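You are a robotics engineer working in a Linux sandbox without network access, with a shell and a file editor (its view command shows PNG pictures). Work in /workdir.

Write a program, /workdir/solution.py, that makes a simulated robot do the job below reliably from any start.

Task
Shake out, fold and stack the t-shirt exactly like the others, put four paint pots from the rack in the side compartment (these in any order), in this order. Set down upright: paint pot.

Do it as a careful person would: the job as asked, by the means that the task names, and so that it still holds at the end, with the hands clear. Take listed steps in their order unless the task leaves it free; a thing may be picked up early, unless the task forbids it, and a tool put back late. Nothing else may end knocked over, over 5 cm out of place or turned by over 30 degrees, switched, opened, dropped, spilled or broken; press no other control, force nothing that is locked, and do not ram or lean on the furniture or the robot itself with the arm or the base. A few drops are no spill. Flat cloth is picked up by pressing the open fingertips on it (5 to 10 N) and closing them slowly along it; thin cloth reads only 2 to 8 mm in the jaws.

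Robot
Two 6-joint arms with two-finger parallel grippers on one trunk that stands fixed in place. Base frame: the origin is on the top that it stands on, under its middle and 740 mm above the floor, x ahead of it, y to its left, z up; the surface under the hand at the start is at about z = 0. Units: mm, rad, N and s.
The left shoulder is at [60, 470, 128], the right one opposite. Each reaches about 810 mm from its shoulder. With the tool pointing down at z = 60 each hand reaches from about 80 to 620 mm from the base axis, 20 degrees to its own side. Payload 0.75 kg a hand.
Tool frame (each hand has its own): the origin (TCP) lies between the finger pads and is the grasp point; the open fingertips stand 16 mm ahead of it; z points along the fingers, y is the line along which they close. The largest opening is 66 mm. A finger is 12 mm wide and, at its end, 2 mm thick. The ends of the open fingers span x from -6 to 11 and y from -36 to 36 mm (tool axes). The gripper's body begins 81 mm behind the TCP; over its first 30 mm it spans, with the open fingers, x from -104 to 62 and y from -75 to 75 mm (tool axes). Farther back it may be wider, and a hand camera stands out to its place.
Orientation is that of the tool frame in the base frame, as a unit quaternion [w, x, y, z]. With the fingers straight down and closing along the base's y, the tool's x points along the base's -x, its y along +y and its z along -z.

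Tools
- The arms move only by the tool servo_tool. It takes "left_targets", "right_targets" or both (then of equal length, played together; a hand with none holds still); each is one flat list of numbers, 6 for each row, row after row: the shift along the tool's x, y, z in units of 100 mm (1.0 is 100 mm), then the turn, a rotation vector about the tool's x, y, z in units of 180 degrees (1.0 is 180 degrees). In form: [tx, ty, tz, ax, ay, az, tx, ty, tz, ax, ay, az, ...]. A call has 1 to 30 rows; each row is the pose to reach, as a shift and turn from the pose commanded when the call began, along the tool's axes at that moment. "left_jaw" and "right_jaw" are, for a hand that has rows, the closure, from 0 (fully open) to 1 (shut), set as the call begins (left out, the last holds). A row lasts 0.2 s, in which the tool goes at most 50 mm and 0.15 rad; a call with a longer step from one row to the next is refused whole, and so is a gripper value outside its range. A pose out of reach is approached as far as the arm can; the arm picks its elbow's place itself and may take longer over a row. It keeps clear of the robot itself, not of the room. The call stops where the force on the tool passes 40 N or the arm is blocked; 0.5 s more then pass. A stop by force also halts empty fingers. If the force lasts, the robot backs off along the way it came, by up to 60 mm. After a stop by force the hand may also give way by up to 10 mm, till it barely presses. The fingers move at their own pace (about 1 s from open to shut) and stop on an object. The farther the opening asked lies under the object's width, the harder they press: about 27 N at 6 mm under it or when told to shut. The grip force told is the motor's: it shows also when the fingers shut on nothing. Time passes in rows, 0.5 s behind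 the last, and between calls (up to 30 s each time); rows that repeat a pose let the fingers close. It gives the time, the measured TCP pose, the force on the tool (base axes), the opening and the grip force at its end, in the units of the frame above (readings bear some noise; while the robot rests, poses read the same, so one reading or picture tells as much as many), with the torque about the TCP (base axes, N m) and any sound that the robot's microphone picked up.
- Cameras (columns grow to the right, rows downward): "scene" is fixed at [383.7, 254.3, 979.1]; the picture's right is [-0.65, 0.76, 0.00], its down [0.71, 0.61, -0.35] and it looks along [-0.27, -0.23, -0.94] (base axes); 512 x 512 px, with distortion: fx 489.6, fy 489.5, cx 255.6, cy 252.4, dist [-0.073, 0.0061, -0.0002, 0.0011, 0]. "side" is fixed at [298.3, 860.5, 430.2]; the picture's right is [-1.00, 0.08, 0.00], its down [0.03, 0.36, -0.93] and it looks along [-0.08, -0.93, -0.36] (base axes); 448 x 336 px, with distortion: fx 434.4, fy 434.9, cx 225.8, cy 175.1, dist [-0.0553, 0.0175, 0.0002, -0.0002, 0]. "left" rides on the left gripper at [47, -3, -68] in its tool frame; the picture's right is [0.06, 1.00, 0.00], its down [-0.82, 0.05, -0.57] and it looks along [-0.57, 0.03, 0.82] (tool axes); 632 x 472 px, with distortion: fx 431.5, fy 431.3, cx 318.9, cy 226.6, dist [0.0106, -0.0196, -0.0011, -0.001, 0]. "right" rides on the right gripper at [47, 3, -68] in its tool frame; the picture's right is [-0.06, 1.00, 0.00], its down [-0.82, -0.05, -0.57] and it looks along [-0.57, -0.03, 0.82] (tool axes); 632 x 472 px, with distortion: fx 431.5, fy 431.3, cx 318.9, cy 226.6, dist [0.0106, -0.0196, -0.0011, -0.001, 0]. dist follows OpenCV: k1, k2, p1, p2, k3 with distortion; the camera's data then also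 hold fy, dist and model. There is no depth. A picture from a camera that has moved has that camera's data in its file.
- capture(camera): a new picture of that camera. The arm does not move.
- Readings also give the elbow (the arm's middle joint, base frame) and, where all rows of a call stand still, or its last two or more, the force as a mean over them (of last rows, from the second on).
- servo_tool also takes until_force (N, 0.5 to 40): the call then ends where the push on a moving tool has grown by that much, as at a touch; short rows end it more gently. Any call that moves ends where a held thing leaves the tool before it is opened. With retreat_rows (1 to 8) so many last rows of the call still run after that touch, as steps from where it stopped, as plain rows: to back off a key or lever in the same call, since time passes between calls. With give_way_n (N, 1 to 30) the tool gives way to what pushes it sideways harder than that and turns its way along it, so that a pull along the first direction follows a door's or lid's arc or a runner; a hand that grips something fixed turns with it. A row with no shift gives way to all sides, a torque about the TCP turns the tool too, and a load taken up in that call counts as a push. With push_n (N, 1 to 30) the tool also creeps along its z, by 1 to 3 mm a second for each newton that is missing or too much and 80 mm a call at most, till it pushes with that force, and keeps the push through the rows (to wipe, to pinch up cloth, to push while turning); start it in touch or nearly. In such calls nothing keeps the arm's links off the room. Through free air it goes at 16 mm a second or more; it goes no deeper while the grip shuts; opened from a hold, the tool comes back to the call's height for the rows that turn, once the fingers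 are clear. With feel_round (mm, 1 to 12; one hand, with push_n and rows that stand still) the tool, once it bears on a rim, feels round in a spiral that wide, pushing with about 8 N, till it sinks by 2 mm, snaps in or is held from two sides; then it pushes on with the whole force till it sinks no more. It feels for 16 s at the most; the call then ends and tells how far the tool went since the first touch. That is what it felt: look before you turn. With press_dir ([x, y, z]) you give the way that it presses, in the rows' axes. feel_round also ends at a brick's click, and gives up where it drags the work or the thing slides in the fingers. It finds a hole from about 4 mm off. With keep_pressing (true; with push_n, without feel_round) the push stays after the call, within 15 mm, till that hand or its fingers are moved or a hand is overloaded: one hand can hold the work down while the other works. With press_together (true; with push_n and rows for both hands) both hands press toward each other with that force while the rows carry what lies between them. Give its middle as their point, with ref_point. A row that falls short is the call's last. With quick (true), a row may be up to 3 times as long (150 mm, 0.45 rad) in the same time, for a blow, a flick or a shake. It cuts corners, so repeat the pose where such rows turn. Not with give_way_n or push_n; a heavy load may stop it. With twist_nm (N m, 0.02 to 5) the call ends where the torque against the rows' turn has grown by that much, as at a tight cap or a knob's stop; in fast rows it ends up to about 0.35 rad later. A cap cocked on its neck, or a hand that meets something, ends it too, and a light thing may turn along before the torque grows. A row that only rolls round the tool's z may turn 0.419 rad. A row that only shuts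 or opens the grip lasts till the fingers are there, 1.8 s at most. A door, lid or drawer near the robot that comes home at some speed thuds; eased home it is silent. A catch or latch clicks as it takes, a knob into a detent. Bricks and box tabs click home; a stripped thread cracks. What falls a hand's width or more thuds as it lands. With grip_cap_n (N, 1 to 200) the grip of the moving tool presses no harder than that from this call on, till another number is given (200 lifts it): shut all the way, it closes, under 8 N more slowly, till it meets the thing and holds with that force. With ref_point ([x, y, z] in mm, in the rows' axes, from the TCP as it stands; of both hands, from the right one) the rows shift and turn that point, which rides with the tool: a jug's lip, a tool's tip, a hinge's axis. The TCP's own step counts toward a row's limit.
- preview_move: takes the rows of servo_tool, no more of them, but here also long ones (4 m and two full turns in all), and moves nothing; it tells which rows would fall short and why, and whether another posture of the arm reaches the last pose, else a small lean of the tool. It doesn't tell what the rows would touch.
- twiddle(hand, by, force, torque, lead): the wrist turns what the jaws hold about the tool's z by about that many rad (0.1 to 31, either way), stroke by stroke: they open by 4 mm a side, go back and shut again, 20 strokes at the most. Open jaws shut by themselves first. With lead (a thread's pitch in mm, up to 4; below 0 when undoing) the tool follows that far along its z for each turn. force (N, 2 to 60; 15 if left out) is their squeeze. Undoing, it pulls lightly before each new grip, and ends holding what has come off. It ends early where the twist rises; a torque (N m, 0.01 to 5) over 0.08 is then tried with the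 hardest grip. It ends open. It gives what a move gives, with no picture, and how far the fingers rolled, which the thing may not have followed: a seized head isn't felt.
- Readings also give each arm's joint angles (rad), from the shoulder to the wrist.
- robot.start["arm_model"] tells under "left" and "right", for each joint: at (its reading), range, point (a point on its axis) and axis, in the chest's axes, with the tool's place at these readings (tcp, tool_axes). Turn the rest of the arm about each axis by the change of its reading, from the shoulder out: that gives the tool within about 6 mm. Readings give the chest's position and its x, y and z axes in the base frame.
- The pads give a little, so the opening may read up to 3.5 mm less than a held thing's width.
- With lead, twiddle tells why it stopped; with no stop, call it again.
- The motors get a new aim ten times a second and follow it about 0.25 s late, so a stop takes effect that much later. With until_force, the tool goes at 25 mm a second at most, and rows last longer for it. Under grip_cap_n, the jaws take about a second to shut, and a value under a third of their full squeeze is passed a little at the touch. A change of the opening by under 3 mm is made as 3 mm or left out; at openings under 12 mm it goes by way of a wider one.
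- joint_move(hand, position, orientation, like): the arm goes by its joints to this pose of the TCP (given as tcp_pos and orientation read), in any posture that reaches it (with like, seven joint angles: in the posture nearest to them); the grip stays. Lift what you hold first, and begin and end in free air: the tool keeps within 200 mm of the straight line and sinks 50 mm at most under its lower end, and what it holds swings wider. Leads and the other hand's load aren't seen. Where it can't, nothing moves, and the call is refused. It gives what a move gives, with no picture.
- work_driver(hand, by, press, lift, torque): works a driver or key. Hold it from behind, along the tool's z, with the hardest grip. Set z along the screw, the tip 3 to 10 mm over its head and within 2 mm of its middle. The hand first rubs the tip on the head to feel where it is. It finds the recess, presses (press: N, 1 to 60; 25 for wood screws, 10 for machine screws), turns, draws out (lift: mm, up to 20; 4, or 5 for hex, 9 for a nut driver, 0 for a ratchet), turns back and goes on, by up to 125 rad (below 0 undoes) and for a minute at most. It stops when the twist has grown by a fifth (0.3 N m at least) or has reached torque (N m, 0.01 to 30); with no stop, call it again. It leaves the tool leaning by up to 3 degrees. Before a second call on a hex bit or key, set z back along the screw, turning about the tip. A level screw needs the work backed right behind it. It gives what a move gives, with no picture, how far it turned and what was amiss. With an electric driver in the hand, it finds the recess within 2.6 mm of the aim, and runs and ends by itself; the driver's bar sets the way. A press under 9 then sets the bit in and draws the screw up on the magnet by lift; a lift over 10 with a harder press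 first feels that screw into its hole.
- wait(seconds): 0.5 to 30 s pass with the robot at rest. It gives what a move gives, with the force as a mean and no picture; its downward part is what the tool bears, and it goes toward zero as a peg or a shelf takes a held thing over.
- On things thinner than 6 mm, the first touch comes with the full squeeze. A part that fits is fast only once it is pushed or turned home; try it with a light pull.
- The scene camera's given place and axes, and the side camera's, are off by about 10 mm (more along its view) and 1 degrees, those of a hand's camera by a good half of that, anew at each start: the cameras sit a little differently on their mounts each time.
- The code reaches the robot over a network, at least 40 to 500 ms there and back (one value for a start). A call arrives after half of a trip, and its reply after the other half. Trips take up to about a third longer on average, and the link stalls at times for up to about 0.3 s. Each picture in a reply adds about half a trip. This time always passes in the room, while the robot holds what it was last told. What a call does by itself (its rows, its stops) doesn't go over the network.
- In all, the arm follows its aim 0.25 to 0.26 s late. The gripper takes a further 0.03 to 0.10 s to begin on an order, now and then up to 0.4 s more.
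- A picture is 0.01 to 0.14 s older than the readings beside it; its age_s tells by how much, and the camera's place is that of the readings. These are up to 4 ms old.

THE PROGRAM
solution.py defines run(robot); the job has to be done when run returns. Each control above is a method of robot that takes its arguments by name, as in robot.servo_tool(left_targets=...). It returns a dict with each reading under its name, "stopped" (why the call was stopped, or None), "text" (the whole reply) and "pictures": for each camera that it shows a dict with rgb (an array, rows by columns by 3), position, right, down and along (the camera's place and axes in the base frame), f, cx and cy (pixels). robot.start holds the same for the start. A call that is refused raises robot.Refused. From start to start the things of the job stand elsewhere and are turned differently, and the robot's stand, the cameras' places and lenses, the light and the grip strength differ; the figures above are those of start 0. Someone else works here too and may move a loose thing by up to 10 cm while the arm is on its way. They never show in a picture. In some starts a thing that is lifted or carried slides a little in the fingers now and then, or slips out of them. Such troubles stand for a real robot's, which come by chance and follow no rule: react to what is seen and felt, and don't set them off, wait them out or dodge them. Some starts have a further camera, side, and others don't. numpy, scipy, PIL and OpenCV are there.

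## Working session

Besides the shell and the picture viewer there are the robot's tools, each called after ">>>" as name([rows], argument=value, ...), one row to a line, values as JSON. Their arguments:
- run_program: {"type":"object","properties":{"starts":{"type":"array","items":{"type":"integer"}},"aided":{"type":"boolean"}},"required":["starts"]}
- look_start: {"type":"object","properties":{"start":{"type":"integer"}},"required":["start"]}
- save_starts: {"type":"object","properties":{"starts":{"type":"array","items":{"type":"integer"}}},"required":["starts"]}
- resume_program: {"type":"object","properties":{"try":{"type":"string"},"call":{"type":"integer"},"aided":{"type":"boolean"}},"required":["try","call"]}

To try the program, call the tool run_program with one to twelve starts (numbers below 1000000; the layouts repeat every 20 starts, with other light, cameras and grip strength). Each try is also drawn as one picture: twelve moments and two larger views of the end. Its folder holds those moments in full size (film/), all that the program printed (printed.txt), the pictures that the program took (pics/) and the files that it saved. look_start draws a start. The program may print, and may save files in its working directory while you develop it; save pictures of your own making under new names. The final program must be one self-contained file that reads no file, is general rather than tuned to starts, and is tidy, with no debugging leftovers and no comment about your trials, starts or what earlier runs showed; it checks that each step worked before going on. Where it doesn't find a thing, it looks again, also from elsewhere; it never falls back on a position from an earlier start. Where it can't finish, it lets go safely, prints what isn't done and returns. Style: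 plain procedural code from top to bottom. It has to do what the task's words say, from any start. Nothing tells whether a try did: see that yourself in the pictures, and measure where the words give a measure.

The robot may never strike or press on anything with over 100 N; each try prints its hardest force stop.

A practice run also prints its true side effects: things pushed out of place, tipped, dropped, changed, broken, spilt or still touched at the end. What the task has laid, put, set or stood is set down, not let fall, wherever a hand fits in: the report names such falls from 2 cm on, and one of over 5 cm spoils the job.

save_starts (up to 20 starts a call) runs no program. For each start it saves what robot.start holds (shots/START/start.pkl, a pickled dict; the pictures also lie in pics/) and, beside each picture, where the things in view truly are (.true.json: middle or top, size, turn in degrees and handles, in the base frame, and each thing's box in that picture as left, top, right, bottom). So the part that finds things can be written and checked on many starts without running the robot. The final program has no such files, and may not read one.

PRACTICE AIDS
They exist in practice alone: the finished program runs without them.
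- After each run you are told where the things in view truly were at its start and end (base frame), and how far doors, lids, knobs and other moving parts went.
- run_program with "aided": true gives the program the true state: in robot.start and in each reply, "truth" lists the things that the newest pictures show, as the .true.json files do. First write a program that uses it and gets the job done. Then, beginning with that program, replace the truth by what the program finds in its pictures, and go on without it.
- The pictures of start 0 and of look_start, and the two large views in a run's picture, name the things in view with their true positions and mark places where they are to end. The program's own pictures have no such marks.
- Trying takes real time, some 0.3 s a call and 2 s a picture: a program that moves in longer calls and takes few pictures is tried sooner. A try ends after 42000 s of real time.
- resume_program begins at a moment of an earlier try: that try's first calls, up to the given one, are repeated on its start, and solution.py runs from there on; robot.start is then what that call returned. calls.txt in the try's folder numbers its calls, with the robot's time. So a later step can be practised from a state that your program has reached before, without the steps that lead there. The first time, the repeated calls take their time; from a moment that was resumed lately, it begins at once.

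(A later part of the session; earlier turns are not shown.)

View /workdir/v/a.png

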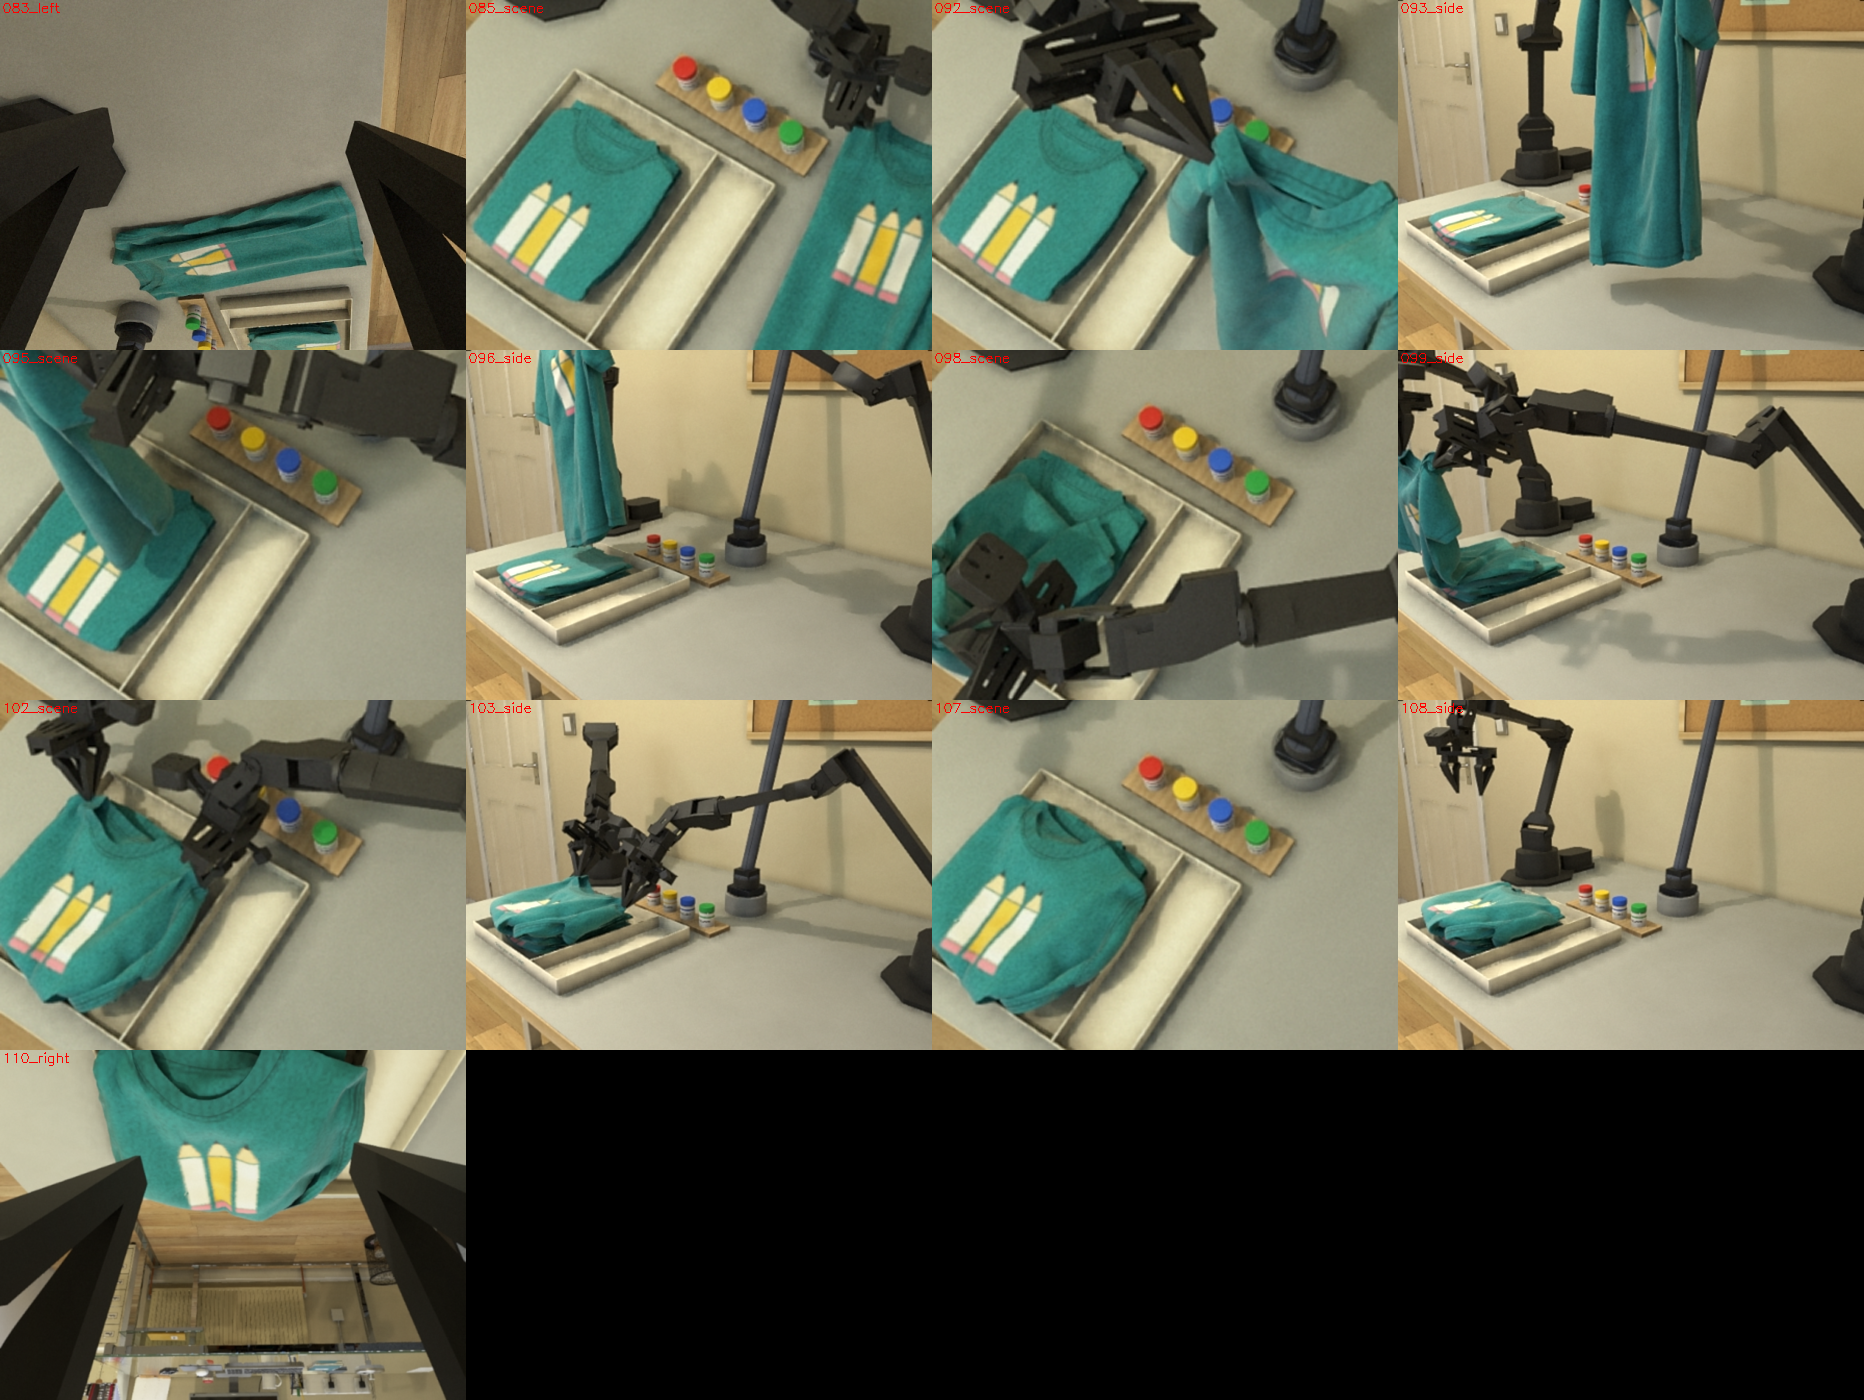

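```bash
cd /workdir && cat parts/g_spread.py parts/h_fold.py parts/z_run.py o_a.py; cat runs/019_start6/calls.txt | sed -n 40,90p | cut -c1-100
```

```text
# ---------------------------------------------------------------- shaking out

WHOLE_SIDES = {"flat": (-1, 1), "by the sleeves": (-1, 1), "by sleeve +1": (-1,), "by sleeve -1": (1,)}
# The right hand's x, y, z, with the hold line's heading and slope, while the shirt is laid by one side.
TIP_LAY = [(490, 0, 515, 60, 0), (400, 125, 410, 58, 10), (215, 192, 265, 66, 12), (50, 248, 36, 62, 0)]
ARM_LAY = [(495, 12, 500, 67, 0), (505, 12, 460, 67, -3), (412, 130, 306, 63, 3), (230, 190, 168, 65, 8), (63, 227, 34, 68.5, 0)]


def recognise(mask, known):
    """The name, fit and frame of the known shape that the silhouette has; the name is None if it has none."""
    if area(mask) < 80000:
        return None, 0.0, None
    fits = {name: match(mask, known, polygon) for name, polygon in SHAPES.items()}
    name = max(fits, key=lambda name: fits[name][0])
    log('   fits', {n: round(f[0], 2) for n, f in fits.items()})  # DBG
    return name if fits[name][0] > 0.8 else None, *fits[name]


def sleeve_spot(mask, frame, side):
    return corner_spot(mask, frame, SLEEVE * [side, 1], [side, -0.3])


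def upper_arm_spot(mask, frame, side):
    """A place to pinch just inside the upper edge of a sleeve, half way along it."""
    across, along = local(frame, GRID[mask]).T
    reach = min(state.get("arm", 208), (side * across).max() - 15)
    return placed(frame, [side * (reach - 6), along[np.abs(side * across - reach) < 5].min() + 15])


def side_spots(mask, frame, side, by_tip=False):
    """Where the right hand takes this side's sleeve and the left one its hem; None if they cannot."""
    sleeve = reachable_spot("right", mask, (sleeve_spot if by_tip else upper_arm_spot)(mask, frame, side))
    hem = reachable_spot("left", mask, corner_spot(mask, frame, HEM * [side, 1], [side, 1]))
    return None if sleeve is None or hem is None else (sleeve, hem)


def both_sleeves(mask, frame):
    """Pinches for one sleeve in each hand; None if the hands cannot reach them."""
    for side in (-1, 1):
        right = reachable_spot("right", mask, sleeve_spot(mask, frame, side))
        left = reachable_spot("left", mask, sleeve_spot(mask, frame, -side), 90)
        if right is not None and left is not None:
            return {"right": aimed("right", right), "left": aimed("left", left)}
    return None


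def pull_closer(sleeve):
    """The left hand slides a sleeve into the right hand's reach."""
    pinch({"left": aimed("left", sleeve)})
    end = SHOULDER["right"][:2] + 705 * toward(azimuth("right", sleeve))
    go({"left": [(*sleeve, 40), (*end, 40)]}, step=30)
    let_go("left")


def loose_tip(mask, last_hold):
    """The tip to lift next: the one farthest from the last hold, else the one that sticks out most."""
    edge = mask & ~ndimage.binary_erosion(mask)
    if last_hold is None:
        return GRID[edge][np.argmin(ndimage.gaussian_filter(mask * 1.0, 30 / CELL)[edge])]
    return GRID[edge][np.argmax(np.linalg.norm(GRID[edge] - last_hold, axis=1))]


def stretch_and_lay():
    """Pulls the shirt taut between both hands, shakes it and lays it down toward the table's edge."""
    (x, y), (angle, span, _) = state["goal"]["right"][:2], hold_line()
    carry((x, y, 200, angle, span - 10), (150, 75, 420, 84, min(span, 510)))
    pulls = []
    while hold_line()[1] < 525 and (len(pulls) < 2 or pulls[-1] < pulls[0] + 4):
        carry((150, 75, 420, 84, hold_line()[1] + 20))
        pulls.append(-force("left")[:2] @ toward(84))
    log('   stretch', round(span), round(hold_line()[1]), np.array(pulls))  # DBG
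    span = hold_line()[1] - 15
    carry((150, 75, 420, 84, span))
    shake(*HANDS)
    carry((150, 75, 380, 84, span), (520, 68, 42, 94, span), step=42)
    let_go(*HANDS)


def draw_out(mask, last_hold):
    """Shakes the shirt by one tip and trails it over the table; takes its far end too, if that is in reach.

    Returns where it was let go, if it was held by one hand only."""
    spot = reachable_spot("left", mask, inside_tip(mask, loose_tip(mask, last_hold), 14), 500)
    pinch({"left": aimed("left", spot)})
    go({"left": [(*spot, 200), (260, 230, 450), HANG["left"]]})
    shake("left", depth=100)
    go({"left": TRAIL["left"]})
    check_held("left")
    hold, strip = tcp("left")[:2], cloth_on_table()
    if strip.any():
        end = inside_tip(strip, loose_tip(strip, hold), 16)
        log('   far end', end, round(np.linalg.norm(end - hold)), round(radius('right', end)))  # DBG
        if can_pinch("right", end):
            pinch({"right": aimed("right", end)})
            stretch_and_lay()
            return None
    let_go("left")
    return hold


def lay_by_side(sleeve, hem, by_tip, slopes=(0,), stretch=10, width=38):
    """Lifts the shirt by a sleeve and the hem below it, shakes it and draws it flat across the table.

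    It is shaken at each of the slopes: with the hem hand high the collar falls open, with it low the hem does."""
    pinch({"right": aimed("right", sleeve), "left": aimed("left", hem, heading(hem - sleeve))}, width)
    (x, y), (angle, span, _) = state["goal"]["right"][:2], hold_line()
    log('   side hold', sleeve, hem, round(angle), round(span), 'tip', by_tip, 'slopes', slopes, 'stretch', stretch, 'width', width)  # DBG
    stations = [(x, y, 150, angle, span)]
    span = min(span, 362) if by_tip else min(span + stretch, 400)
    for slope in slopes:
        carry(*stations, (300, 105, min(535, 600 + span * toward(slope)[1]), 80, span, slope))
        shake(*HANDS)
        stations = []
    shift = np.clip(state["wall"] - 45, -12, 10)
    path = [(x, y + shift, z, angle, span, slope) for x, y, z, angle, slope in (TIP_LAY if by_tip else ARM_LAY)]
    carry(path[0])
    carry(*path[1:], step=42)
    let_go(*HANDS)


def spread_shirt():
    """Works the shirt until it lies flat and face down within reach; returns its silhouette and frame."""
    last_hold = None
    for _ in range(9):
        mask, known, face_up = survey()
        if area(mask) < 5000:
            raise Setback("the shirt is not in sight")
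        name, fit, frame = recognise(mask, known)
        sides = {side: side_spots(mask, frame, side) for side in WHOLE_SIDES.get(name, ())}
        sides = {side: spots for side, spots in sides.items() if spots}
        log('ROUND', name, round(fit, 3), frame, 'area', area(mask), 'print', state['print'], 'sides', sides)  # DBG
        if name == "flat" and fit > 0.92 and not face_up and len(sides) == 2:
            return mask, frame
        try:
            hold, last_hold = last_hold, None
            wanted = [side for side in WHOLE_SIDES.get(name, ()) if name != "flat" or (side > 0) == face_up]
            sleeves = [reachable_spot("left", mask, sleeve_spot(mask, frame, side)) for side in wanted]
            sleeves = [spot for spot in sleeves if spot is not None and 745 < radius("right", spot) < 880]
            if sleeves and not any(side in sides for side in wanted):
                pull_closer(sleeves[0])
            elif sides:
                lay_by_side(*sides[max(sides) if face_up else min(sides)])
            elif name and both_sleeves(mask, frame):
                pinch(both_sleeves(mask, frame))
                stretch_and_lay()
            else:
                last_hold = draw_out(mask, hold)
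        except Setback as setback:
            log('SETBACK', setback)  # DBG
            recover()
    raise Setback("the shirt would not lie flat")


# ---------------------------------------------------------------- folding and stacking

FOLD_LINE = 104
STRIP_HEADING = 7


def extent(mask, frame, axis, places):
    """The silhouette's two edges along one axis of a frame, near these places on the other axis."""
    points = local(frame, GRID[mask])
    bands = [points[np.abs(points[:, 1 - axis] - place) < 5, axis] for place in places]
    if not all(len(band) for band in bands):
        raise Setback("the shirt is not where it was laid")
    return np.array([[band.min(), band.max()] for band in bands])


def fold_sides(mask, frame):
    """Lifts the face-up shirt by one fold line and lays it down as a strip, with both sides turned under."""
    top, bottom = extent(mask, frame, 1, [FOLD_LINE])[0]
    shoulder, hem = placed(frame, [[FOLD_LINE, top + 18], [FOLD_LINE, bottom - 16]])
    pinch({"right": aimed("right", shoulder, frame[2]), "left": aimed("left", hem, frame[2])})
    angle, span, _ = hold_line()
    log('  P hold', round(top), round(bottom), round(span))  # DBG
    end = np.array([115, max(state["wall"], 40) + 28])

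    def station(aside, z):
        return (*(end + aside * toward(STRIP_HEADING + 90)), z, STRIP_HEADING, span + 5)

    carry((*shoulder, 150, angle, span), (230, 120, 440, 50, span + 5), station(80, 450))
    shake(*HANDS, depth=50)
    peek()  # DBG
    carry(station(80, 400), station(204, 214), step=30)
    peek()  # DBG
    carry(station(0, 28), step=30)
    peek()  # DBG
    let_go(*HANDS)


def measure_strip():
    """The strip's silhouette and its frame, which lies at its middle."""
    mask, known, face_up = survey()
    frame, places = np.r_[GRID[mask].mean(0), STRIP_HEADING], np.arange(-160, 201, 20)
    slope, offset = np.polyfit(places, extent(mask, frame, 0, places).mean(1), 1)
    frame = np.r_[placed(frame, [offset, 0]), frame[2] - np.degrees(np.arctan(slope))]
    along = local(frame, GRID[mask])[:, 1]
    frame[:2] = placed(frame, [0, (along.min() + along.max()) / 2])
    log('  strip', frame, face_up, 'length', np.ptp(along), extent(mask, frame, 0, [-190, -100, 0, 100, 215]).ravel(), extent(mask, frame, 1, [-80, -55, 0, 55, 80]).ravel())  # DBG
    return mask, frame


def stack_shirt(mask, frame, pile):
    """Lifts the strip by its shoulders, lays its lower half on the pile and folds the upper half back over it."""
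    low, high = extent(mask, frame, 0, [-190])[0]
    acrosses = [high - 20, low + 20]
    right, left = placed(frame, np.c_[acrosses, extent(mask, frame, 1, acrosses)[:, 0] + 12])
    along = toward(frame[2])
    pinch({"right": (*right, frame[2] + 90, 18), "left": (*left, frame[2] - 90, 18)}, width=40, slide=dict.fromkeys(HANDS, 14 * along))
    angle, span, _ = hold_line()
    log('  D hold', right, left, round(span))  # DBG

    def station(forward, z):
        return (*placed(pile, [span / 2, forward - PILE_HALF[1]]), z, pile[2] + 90, span)

    carry((*(right + 90 * along), 170, angle, span), (*(right + 230 * along), 400, angle, span),
          (*(right + 260 * along - [0, 30]), 530, angle, span), step=36)
    peek()  # DBG
    carry(station(50, 540), step=36)
    peek()  # DBG
    carry(station(50, 508), station(235, 315), station(250, 280), step=30)
    peek()  # DBG
    carry(station(150, 200), step=30)
    rolls = {"right": 38, "left": -38}
    end = dict(zip(("right", "left"), placed(pile, [[span / 2, 30 - PILE_HALF[1]], [-span / 2, 30 - PILE_HALF[1]]])))
    go({hand: [(*end[hand], 84, *state["goal"][hand][3:5], rolls[hand])] for hand in HANDS}, step=30)
    peek()  # DBG
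    let_go(*HANDS, width=26)


def peek():  # DBG
    if state.get('pics'):  # DBG
        look('scene')  # DBG
        try: state['robot'].capture(camera='side'); dbg.N[0] += 1  # DBG
        except state['robot'].Refused: pass  # DBG


# ---------------------------------------------------------------- the job

def prepare(robot):
    state["robot"] = robot
    state["reading"].update(robot.start)
    state["scene_fix"] = calibrate_scene(robot.start["pictures"]["scene"]) if robot.start["clock"] == 0 else calibrate_scene(dbg.first_scene(robot))
    np.save('fix.npy', state["scene_fix"])  # DBG
    for hand in HANDS:
        adopt_reading(hand)
    for hand in HANDS:
        jump(hand, PARK[hand])


def locate_box():
    """The frames of the box and of the pile in it."""
    park()
    scene = look("scene")
    pile = find_pile(scene)
    box = find_box(scene, pile)
    state["wall"] = placed(box, [-BOX_HALF[0], 0])[1]
    log('BOX', box, 'pile', pile, 'wall', state['wall'])  # DBG
    return box, np.r_[placed(box, PILE_IN_BOX), box[2]]


def run(robot):
    prepare(robot)
    box, pile = locate_box()
    for _ in range(1):
        try:
            stack_shirt(fold_sides(*spread_shirt()), pile)
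            park(); look('scene'); go({'right': [(350, -190, 330, 0)]}); look('right'); look('side') if 'side' in robot.start['pictures'] else None  # DBG
            break
        except Setback as setback:
            log('SETBACK', setback)  # DBG
            recover()
    log('missing', move_pots(box, pile))  # DBG
    park()
def inspect():
    park(); peek(); go({'right': [(200, -200, 260, 0, 20)]}); look('right')
def run(robot):
    prepare(robot); box, pile = locate_box()
    mask, known, face_up = survey(); name, fit, frame = recognise(mask, known); log('ROUND', name, fit, frame)
    if name == 'flat': fold_sides(mask, frame)
    mask, frame = measure_strip(); state['pics'] = True
    stack_shirt(mask, frame, pile); inspect()
40 89.9 s servo_tool
41 91.5 s servo_tool
42 95.6 s servo_tool
43 95.9 s capture
44 96.3 s capture
45 97.6 s joint_move
46 98.6 s joint_move
47 98.9 s capture
48 99.9 s capture
49 100.3 s capture
50 107.8 s servo_tool
51 108.1 s capture
52 109.6 s servo_tool
53 110.6 s servo_tool
54 116.4 s servo_tool
55 121.0 s servo_tool
56 122.7 s servo_tool
57 125.5 s servo_tool
58 128.5 s servo_tool
59 130.1 s servo_tool
60 131.7 s servo_tool
61 135.8 s servo_tool
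62 136.0 s capture
63 136.5 s capture
64 141.3 s servo_tool
65 141.6 s capture
66 143.0 s servo_tool
67 144.1 s servo_tool
68 145.5 s servo_tool
69 146.5 s servo_tool
70 151.0 s servo_tool
71 151.2 s capture
72 151.6 s capture
73 154.9 s servo_tool
74 155.1 s capture
75 155.5 s capture
76 158.8 s servo_tool
77 159.1 s capture
78 159.5 s capture
79 161.4 s servo_tool
80 163.5 s servo_tool
81 163.8 s capture
82 164.2 s capture
83 165.7 s servo_tool
84 167.1 s servo_tool
85 171.2 s servo_tool
86 171.5 s capture
87 171.9 s capture
88 174.0 s servo_tool
89 174.3 s capture
```

```bash
cd /workdir; ls runs/008_start0/pics | tr '\n' ' '; cat all.py; cut -c1-170 runs/008_start0/log.txt | tail -40
```

```text
093_left.json 093_left.png 096_scene.json 096_scene.png 102_scene.json 102_scene.png 104_scene.json 104_scene.png 105_left.json 105_left.png 106_side.json 106_side.png 111_scene.json 111_scene.png 112_left.json 112_left.png 118_scene.json 118_scene.png 120_scene.json 120_scene.png 121_left.json 121_left.png 122_side.json 122_side.png 127_scene.json 127_scene.png 128_left.json 128_left.png 129_scene.json 129_scene.png 134_side.json 134_side.png 135_scene.json 135_scene.png 137_side.json 137_side.png 139_side.json 139_side.png 140_scene.json 140_scene.png 142_side.json 142_side.png 143_scene.json 143_scene.png 145_side.json 145_side.png 146_scene.json 146_scene.png 150_scene.json 150_scene.png 151_left.json 151_left.png 152_side.json 152_side.png """python all.py RUNDIR W H [skip]: every picture of a run"""
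import sys,glob,os,cv2,numpy as np; from tools import tile,save
run,W,H=sys.argv[1],int(sys.argv[2]),int(sys.argv[3]); fs=sorted(glob.glob(f'runs/{run}/pics/*.png'))[int(sys.argv[4]) if len(sys.argv)>4 else 0:]; ims=[]
for f in fs:
    im=cv2.imread(f)[:,:,::-1]
    if 'scene' in f: im=im[180:420,0:320] if os.environ.get("PILE") else im[170:512,30:486]
    im=np.ascontiguousarray(cv2.resize(im,(H*4//3,H),interpolation=cv2.INTER_AREA if im.shape[0]>H else cv2.INTER_CUBIC)); cv2.putText(im,os.path.basename(f)[:-4],(2,12),0,.45,(255,0,0),1); ims.append(im)
save('v/a.png',tile(ims,W))
   pinch miss ('right', [0.7, -1.3, -2.1], 2.5) ('left', [-0.6, 0.1, 0.6], -0.5)
#20[7s] t=162.1  | l [221 563  18] e=[ 0 -1  2] a=0 F=[-2 -2 11] w=37.8 | r [ 63 238  20] e=[ 4 -1 22] a=0 F=[  0 -18   7] w=37.8
   pinch miss ('right', [0.8, 1.9, -2.1], 5.3) ('left', [0.1, 0.3, -1.2], 7.6)
#21[62s] t=167.6  | l [224 564  18] e=[2 0 3] a=0 F=[ 1 -2  9] w=3.0 | r [ 65 239  19] e=[ 7  1 21] a=1 F=[ 1 -7  5] w=3.2
#22 cap scene TRUE [[418, 546, 19], [225, 578, 12], [58, 237, 1], [358, 157, 27]] [271, 100, 2] 0.75 34.0
#23[24s] t=170.9  | l [280 546  36] e=[-6 -1  0] a=1 F=[-5  0  0] w=2.8 | r [298 190  45] e=[-5 -3  9] a=2 F=[ -3 -10   1] w=3.2
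#24 cap scene TRUE [[414, 547, 19], [282, 559, 29], [293, 186, 25], [358, 156, 26]] [272, 100, 2] 0.55 40.0
#25 cap left TRUE [[414, 547, 19], [282, 559, 29], [293, 186, 25], [358, 156, 26]] [272, 100, 2] 0.55 40.0
#26 cap side TRUE [[414, 547, 19], [282, 559, 29], [293, 186, 25], [358, 156, 26]] [272, 100, 2] 0.55 40.0
#27[66s] t=177.2  | l [281 545  36] e=[-5 -1  0] a=1 F=[ 0 -1  0] w=41.8 | r [299 190  42] e=[-4 -3  5] a=2 F=[0 0 1] w=42.2
#28[12s] t=178.6  | l [282 546 175] e=[-4  0 -6] a=1 F=[ 0  0 -4] w=41.8 | r [293 173 165] e=[-3  1 -8] a=3 F=[ 6 19  1] w=42.2
#29[4s] t=183.9  | l [401 659 342] e=[ 1 -1  2] a=1 F=[-9 -6 -9] w=66.0 | r [ 281 -428  278] e=[ 1  2 -2] a=1 F=[4 2 1] w=66.0
#30 cap scene TRUE [[414, 547, 19], [290, 562, 21], [285, 188, 24], [358, 155, 25]] [272, 100, 2] 0.55 35.0
#31 cap left TRUE [[414, 547, 19], [290, 562, 21], [285, 188, 24], [358, 155, 25]] [272, 100, 2] 0.55 35.0
#32 cap scene TRUE [[414, 547, 19], [290, 562, 21], [285, 188, 24], [358, 155, 25]] [272, 100, 2] 0.55 35.0
band -107.462506850829 94.52919215082856
#33[3s] t=189.1  | l [356 103  55] e=[0 3 9] a=1 F=[1 0 2] w=49.8 | r [183 130  56] e=[-5 -2 10] a=1 F=[ -2 -13   0] w=50.0
#34[7s] t=190.0  | l [357 102  22] e=[ 2  3 10] a=1 F=[ 4 -1  7] w=50.0 | r [189 130  20] e=[-5 -4 12] a=2 F=[ -3 -18   4] w=50.4
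   pinch miss ('left', [1.6, 0.9, -1.4], 5.4) ('right', [0.7, -2.2, -2.7], 4.1)
#35[62s] t=195.6  | l [357 102  22] e=[1 3 9] a=1 F=[-3  4  5] w=5.6 | r [191 133  20] e=[-3 -2 11] a=1 F=[-1 -9  2] w=3.2
#36 cap side TRUE [[411, 538, 19], [291, 553, 20], [282, 175, 23], [358, 143, 23]] [269, 93, 4] 0.55 34.0
#37 cap scene TRUE [[411, 538, 19], [291, 553, 20], [282, 176, 23], [358, 143, 23]] [269, 93, 4] 0.55 34.0
#38[36s] t=199.9  | l [358  74 546] e=[ 8 -5 -4] a=3 F=[ 0  0 -2] w=2.8 | r [195 131 542] e=[ 7 15 -8] a=3 F=[ 1 11  4] w=3.0
#39 cap side TRUE [[402, 76, 92], [241, 191, 107], [316, 123, 426], [413, 87, 392]] [283, 96, 550] 0.09 551.0
#40[35s] t=204.6  | l [ 256 -105  555] e=[ 4 -6  5] a=2 F=[-4 11 -9] w=2.8 | r [ 256 -262  550] e=[4 3 0] a=1 F=[ 4  5 13] w=2.8
#41 cap side TRUE [[241, -147, 116], [224, -217, 83], [248, -313, 404], [217, -80, 418]] [256, -192, 541] 0.08 567.0
#42 cap scene TRUE [[246, -138, 116], [228, -200, 84], [242, -312, 404], [218, -78, 418]] [254, -192, 540] 0.08 567.0
#43[22s] t=208.1  | l [ 490 -101  278] e=[ 0 -2  3] a=2 F=[-5  5  0] w=2.8 | r [ 488 -264  278] e=[-2  1  3] a=2 F=[-15  -3  -8] w=2.8
#44 cap side TRUE [[234, -136, 26], [222, -200, 36], [444, -295, 132], [448, -75, 137]] [507, -194, 267] 0.31 287.0
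#45 cap scene TRUE [[234, -136, 26], [222, -200, 36], [439, -294, 133], [448, -76, 137]] [505, -194, 268] 0.31 286.0
#46[27s] t=211.2  | l [286 -96  89] e=[ 2  3 11] a=1 F=[ 3 -3  3] w=2.8 | r [ 286 -267   84] e=[ 1 -2  6] a=1 F=[1 0 4] w=2.8
#47 cap side TRUE [[229, -138, 33], [223, -200, 37], [344, -289, 51], [360, -85, 54]] [297, -187, 84] 0.26 96.0
#48 cap scene TRUE [[229, -138, 33], [223, -200, 36], [344, -289, 51], [360, -85, 54]] [297, -187, 84] 0.26 96.0
#49[20s] t=213.2  | l [287 -96  88] e=[ 2  3 10] a=1 F=[ 1 -4  1] w=41.8 | r [ 285 -266   82] e=[ 0 -1  4] a=1 F=[1 0 5] w=41.6
#50[12s] t=214.5  | l [283 -90 211] e=[ -2  -2 -10] a=4 F=[ 0 -1 -5] w=41.8 | r [ 282 -278  214] e=[-3 -1 -7] a=2 F=[-1  1 -5] w=41.8
#51[4s] t=218.3  | l [400 659 340] e=[ 0 -1  0] a=1 F=[-9 -6 -8] w=65.8 | r [ 278 -428  276] e=[-2  2 -4] a=1 F=[-5  0 -6] w=65.8
#52 cap scene TRUE [[232, -137, 28], [223, -201, 35], [345, -289, 51], [361, -85, 55]] [262, -185, 63] 0.26 101.0
#53 cap left TRUE [[232, -137, 28], [223, -201, 35], [345, -289, 51], [361, -85, 55]] [262, -185, 63] 0.26 101.0
#54 cap side TRUE [[232, -137, 28], [223, -201, 35], [345, -289, 51], [361, -85, 55]] [262, -185, 63] 0.26 101.0
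Fri Jan  1 17:46:10 2027
```

```bash
cd /workdir && PILE=1 python all.py 008_start0 4 350 14
```

```text
(no output)
```

View /workdir/v/a.png

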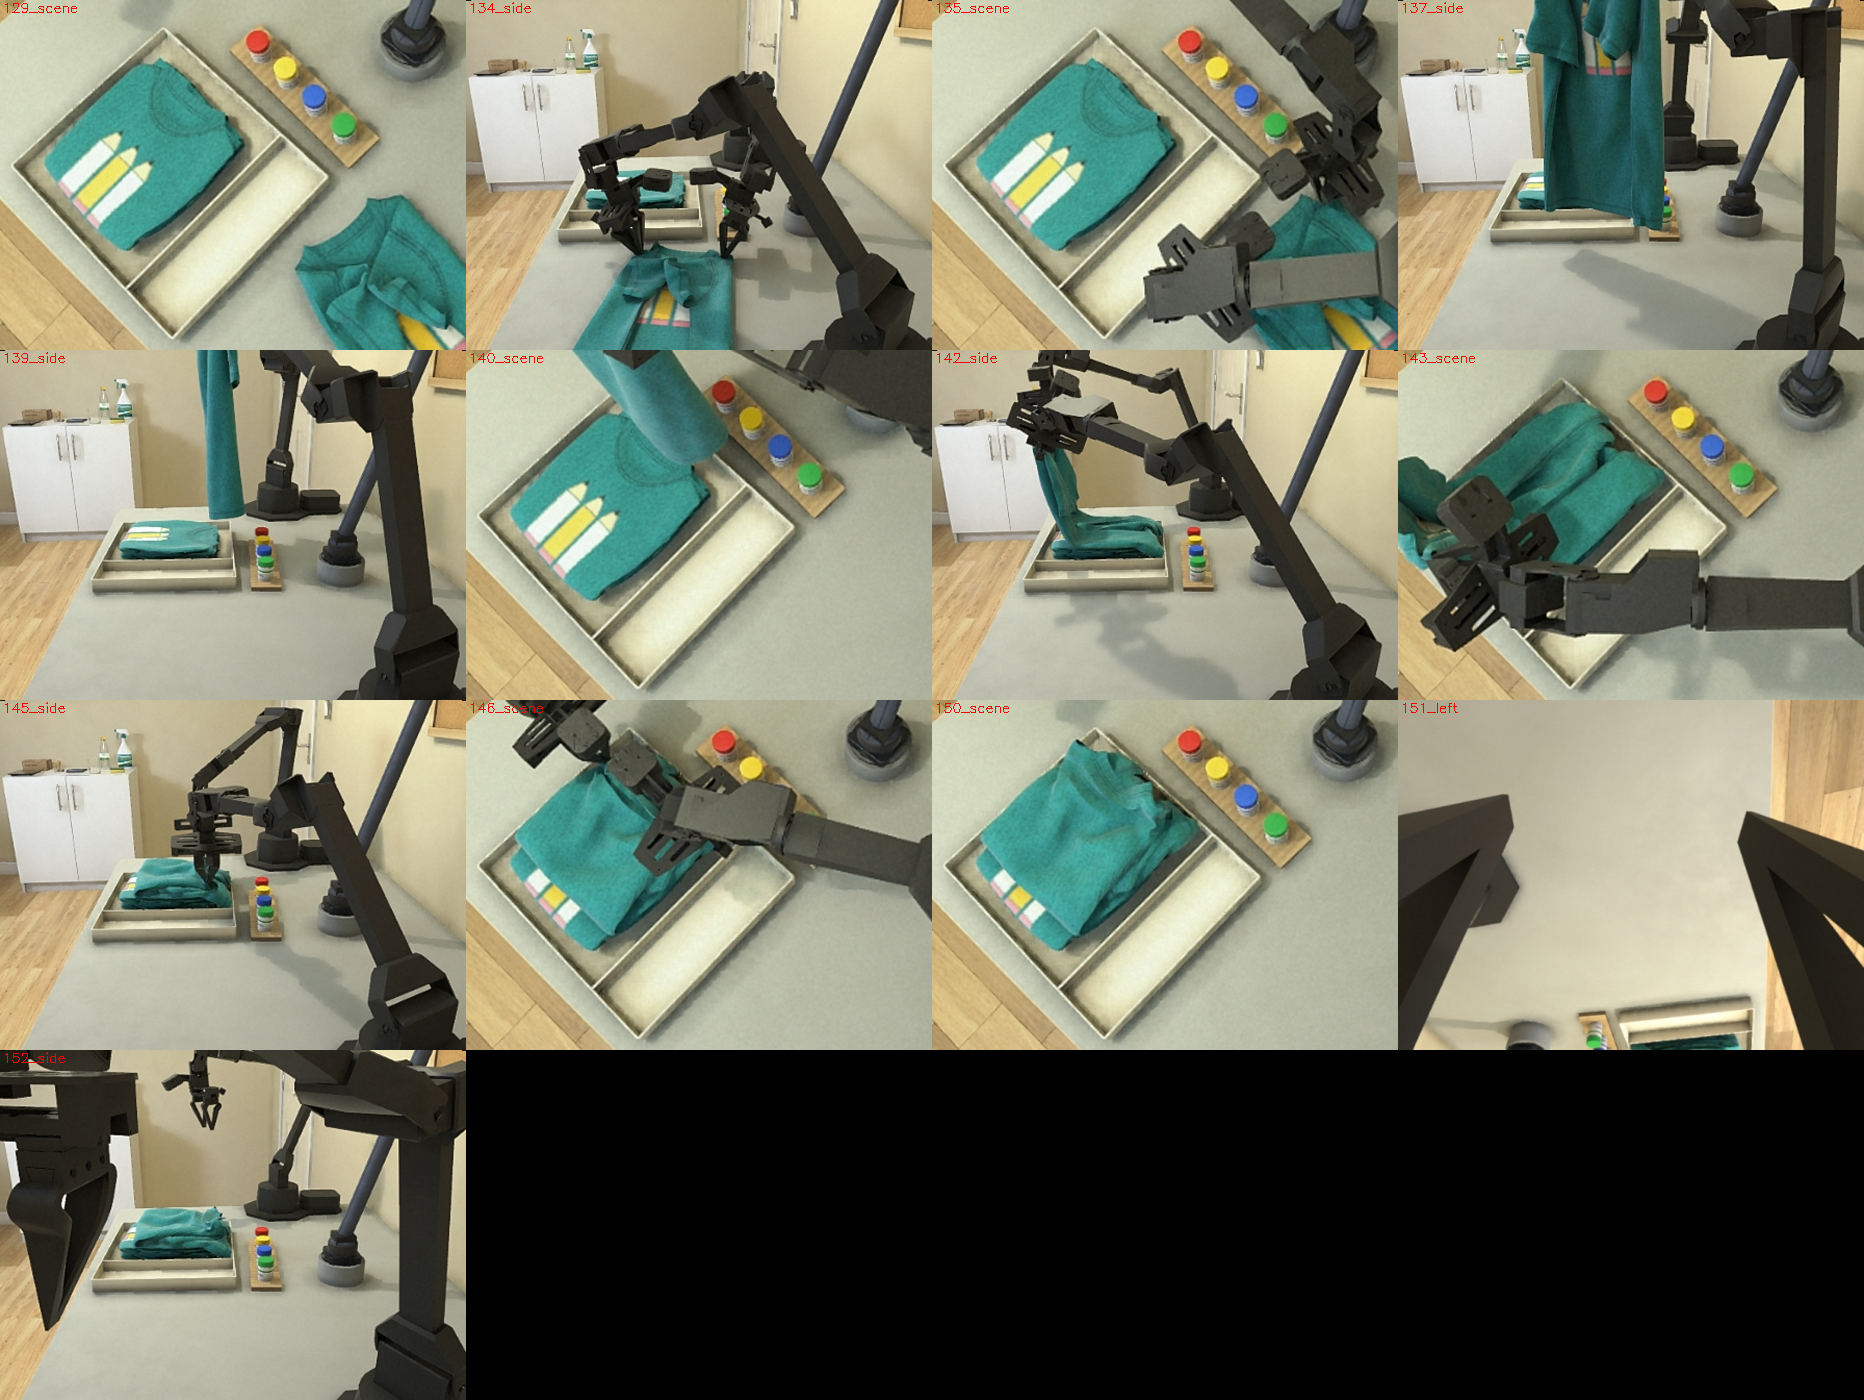

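```bash
cd /workdir && cat old_h_fold.py; grep -v "servo t=\|joint t=" runs/016_start6/log.txt | cut -c1-200 | head -40;  grep -v "servo t=\|joint t=" runs/015_start6/log.txt | cut -c1-200 | head -40; ls runs/015_start6/pics/*.png runs/016_start6/pics/*.png | xargs -n1 basename | tr '\n' ' '; python all.py 016_start6 4 350 0
```

```text
# ---------------------------------------------------------------- folding and stacking

FOLD_LINE = PILE_HALF[0]
SLACK = {"right": 17, "left": 20}


def side_edges(mask, frame, start, end):
    """The silhouette's two edges across the frame, between two places along it."""
    across, along = local(frame, GRID[mask]).T
    bands = [across[np.abs(along - middle) < 5] for middle in np.arange(start, end + 1, 10)]
    if not all(len(band) for band in bands):
        raise Setback("the shirt is not where it was folded")
    return np.median([[band.min(), band.max()] for band in bands], axis=0)


def fold_side(mask, frame, side):
    """Folds one side over the back by its sleeve and hem."""
    spots = side_spots(mask, frame, side)
    if spots is None:
        raise Setback("a side of the shirt is out of reach")
    spots = dict(zip(("right", "left"), spots))
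    log('FOLD', side, {h: local(frame, s) for h, s in spots.items()})  # DBG
    pinch({"right": aimed("right", spots["right"]), "left": aimed("left", spots["left"], frame[2])})
    across, along = axes(frame[2])
    ways = {}
    for hand, spot in spots.items():
        flap = side * local(frame, spot)[0] - FOLD_LINE - SLACK[hand]
        drift = -10 * along * (hand == "right")
        ways[hand] = [(*(spot - side * across * flap * (1 - np.cos(np.pi * share)) + drift * share),
                       24 + 12 * share + 0.8 * flap * np.sin(np.pi * share)) for share in np.linspace(0, 1, 9)[1:]]
    go(ways, step=30)
    check_held(*HANDS)
    let_go(*HANDS, brush=-40 * side * across)


def fold_sides(mask, frame):
    """Folds both sides in and returns the frame of the strip that this leaves."""
    fold_side(mask, frame, 1)
    mask, known, _ = survey()
    outline = traced(OUTLINE)
    frame = refine(mask, known, outline[outline[:, 0] < 70], frame)
    edges = np.array([side_edges(mask, frame, 50, 150), side_edges(mask, frame, 300, 420)])
    log('  one side', frame, edges.ravel())  # DBG
    if np.abs(edges[:, 1] - FOLD_LINE).max() > 45:
        raise Setback("the first side fold is off")
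    fold_side(mask, frame, -1)
    mask, known, _ = survey()
    strip = traced(cut(cut(OUTLINE, np.array([1.0, 0]), FOLD_LINE), np.array([-1.0, 0]), FOLD_LINE))
    frame = refine(mask, known, strip, frame)
    edges = np.array([side_edges(mask, frame, 50, 150), side_edges(mask, frame, 300, 420)])
    log('  strip', frame, edges.ravel())  # DBG
    if np.abs(np.abs(edges) - FOLD_LINE).max() > 45:
        raise Setback("the side folds are off")
    return frame


def stack_shirt(frame, pile):
    """Lifts the strip by its shoulders, lays its lower half on the pile and folds the upper half back over it."""
    right, left = placed(frame, [[-84, 18], [84, 18]])
    pinch({"right": (*right, frame[2] - 90, 20), "left": (*left, frame[2] - 270, 20)}, width=50, height=2)
    (angle, span, _), along = hold_line(), toward(frame[2])
    span += 6
    carry((*(right + 60 * along), 170, angle, span), (*(right + 10 * along), 400, angle, span),
          (*(right - 20 * along), 550, angle, span))

    def station(forward, z):
        return (*placed(pile, [span / 2, forward - PILE_HALF[1]]), z, pile[2] + 90, span)

    carry((330, 60, 550, 45, span), station(80, 550))
    look('side') if 'side' in state['robot'].start['pictures'] else None  # DBG
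    carry(station(80, 508), station(238, 335), station(255, 280), step=30)
    look('side') if 'side' in state['robot'].start['pictures'] else None; look('scene')  # DBG
    carry(*[station(255 - 219 * np.sin(turn), 80 + 200 * np.cos(turn)) for turn in np.linspace(0, np.pi / 2, 7)[1:]], step=30)
    look('side') if 'side' in state['robot'].start['pictures'] else None  # DBG
    let_go(*HANDS, brush=-40 * toward(pile[2]))


#3 cap scene TRUE [[328, 538, 17], [362, 515, 23], [288, 125, 14], [132, 185, 6]] [197, 92, 2] 0.52 34.0
BOX [ 360.7 -152.6   -0.9] pile [ 365.9 -199.7    1.8] wall 18.38
   press ('right', [-1.7, -0.5, 3.8], 8.4) ('left', [-0.1, 1.6, -2.0], 0.0)
   press ('right', [-1.7, -0.5, 3.9], 7.7) ('left', [-0.5, 1.4, -7.3], -0.3)
   press ('right', [-1.7, -0.5, 3.9], 6.8) ('left', [-0.4, 0.8, -8.6], 6.3)
#12 cap scene TRUE [[277, -235, 51], [352, -52, 30], [493, -69, 169], [475, -322, 162]] [531, -181, 281] 0.26 294.0
#14 cap left TRUE [[277, -235, 48], [352, -53, 27], [299, -56, 23], [321, -306, 52]] [301, -174, 77] 0.28 103.0
#15 cap right TRUE [[277, -235, 48], [352, -53, 27], [299, -56, 23], [321, -306, 52]] [301, -174, 77] 0.28 103.0
#17 cap left TRUE [[277, -235, 49], [352, -53, 27], [299, -56, 23], [321, -306, 52]] [311, -170, 73] 0.28 97.0
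#18 cap right TRUE [[277, -235, 49], [352, -53, 27], [299, -56, 23], [321, -306, 52]] [311, -170, 73] 0.28 97.0
#21 cap scene TRUE [[277, -235, 48], [352, -53, 27], [301, -57, 23], [321, -306, 52]] [264, -161, 54] 0.31 92.0
#23 cap right TRUE [[277, -235, 48], [352, -53, 27], [301, -57, 23], [321, -306, 52]] [264, -161, 54] 0.31 92.0
#25 cap right TRUE [[277, -235, 48], [352, -53, 27], [301, -57, 23], [321, -306, 52]] [264, -161, 54] 0.31 92.0
#3 cap scene TRUE [[220, 576, 8], [507, 474, 2], [461, 116, 1], [95, 192, 11]] [190, 90, 2] 0.89 31.0
BOX [ 360.6 -152.7   -0.8] pile [ 365.9 -199.7    1.9] wall 18.33
#4 cap scene TRUE [[220, 576, 8], [507, 474, 2], [461, 116, 1], [95, 192, 11]] [190, 90, 2] 0.89 31.0
#5 cap left TRUE [[220, 576, 8], [507, 474, 2], [461, 116, 1], [95, 192, 11]] [190, 90, 2] 0.89 31.0
   fits {'flat': 0.91, 'by the sleeves': 0.75, 'by sleeve +1': 0.66, 'by sleeve -1': 0.66}
ROUND flat 0.91 [199.   96.2  72.2]
FOLD 1 {'right': array([202. ,  65.5]), 'left': array([160.5, 439.1])}
#7 cap scene TRUE [[220, 576, 8], [507, 474, 2], [461, 116, 1], [95, 192, 11]] [190, 90, 2] 0.89 31.0
   changed 0.0
   press ('right', [-0.8, 2.2, -0.5], 2.5) ('left', [0.6, 1.1, -1.6], 1.7)
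   press ('right', [0.1, 4.0, -0.6], 6.5) ('left', [0.8, 0.9, -2.3], 6.3)
#12 cap left TRUE [[236, 580, 9], [407, 497, 28], [298, 115, 16], [109, 194, 12]] [201, 90, 2] 0.67 41.0
#13 cap right TRUE [[236, 580, 9], [407, 497, 28], [298, 115, 16], [109, 194, 12]] [201, 90, 2] 0.67 41.0
#15 cap left TRUE [[236, 580, 9], [402, 493, 28], [301, 118, 15], [109, 194, 12]] [201, 90, 2] 0.67 38.0
#16 cap right TRUE [[236, 580, 9], [402, 493, 28], [301, 118, 15], [109, 194, 12]] [201, 90, 2] 0.67 38.0
#19 cap scene TRUE [[236, 580, 9], [377, 507, 22], [294, 121, 13], [109, 194, 12]] [201, 90, 2] 0.67 33.0
#20 cap left TRUE [[236, 580, 9], [377, 507, 22], [294, 121, 13], [109, 194, 12]] [201, 90, 2] 0.67 33.0
  one side [214.2 100.9  68.9] [-195.6   85.8 -173.1   72.2]
FOLD -1 {'right': array([-184.3,   40.8]), 'left': array([-159.9,  442.1])}
#22 cap scene TRUE [[236, 580, 9], [377, 507, 22], [294, 121, 13], [109, 194, 12]] [201, 90, 2] 0.67 33.0
   changed 0.0
   press ('right', [-2.2, 0.4, -0.3], 5.5) ('left', [0.1, 0.9, 0.3], -0.3)
   press ('right', [-2.2, 0.8, -0.5], 5.8) ('left', [0.2, 0.8, -0.5], 8.7)
#27 cap left TRUE [[304, 547, 35], [362, 515, 23], [288, 125, 14], [132, 184, 6]] [197, 92, 2] 0.52 45.0
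#28 cap right TRUE [[304, 547, 35], [362, 515, 23], [288, 125, 14], [132, 184, 6]] [197, 92, 2] 0.52 45.0
#30 cap left TRUE [[321, 539, 26], [362, 515, 23], [288, 125, 14], [132, 185, 6]] [197, 92, 2] 0.52 36.0
#31 cap right TRUE [[321, 539, 26], [362, 515, 23], [288, 125, 14], [132, 185, 6]] [197, 92, 2] 0.52 36.0
#34 cap scene TRUE [[328, 538, 17], [362, 515, 23], [288, 125, 14], [132, 185, 6]] [197, 92, 2] 0.52 34.0
#35 cap left TRUE [[328, 538, 17], [362, 515, 23], [288, 125, 14], [132, 185, 6]] [197, 92, 2] 0.52 34.0
  strip [189.3 103.4  68.3] [-104.2  102.6 -107.3   82.4]
089_left.png 092_scene.png 093_scene.png 094_left.png 097_scene.png 102_left.png 103_right.png 106_left.png 107_right.png 111_scene.png 112_left.png 114_scene.png 119_left.png 120_right.png 122_left.png 123_right.png 127_scene.png 128_left.png 131_left.png 134_scene.png 145_scene.png 147_left.png 148_right.png 150_left.png 151_right.png 155_scene.png 157_right.png 159_right.png 
```

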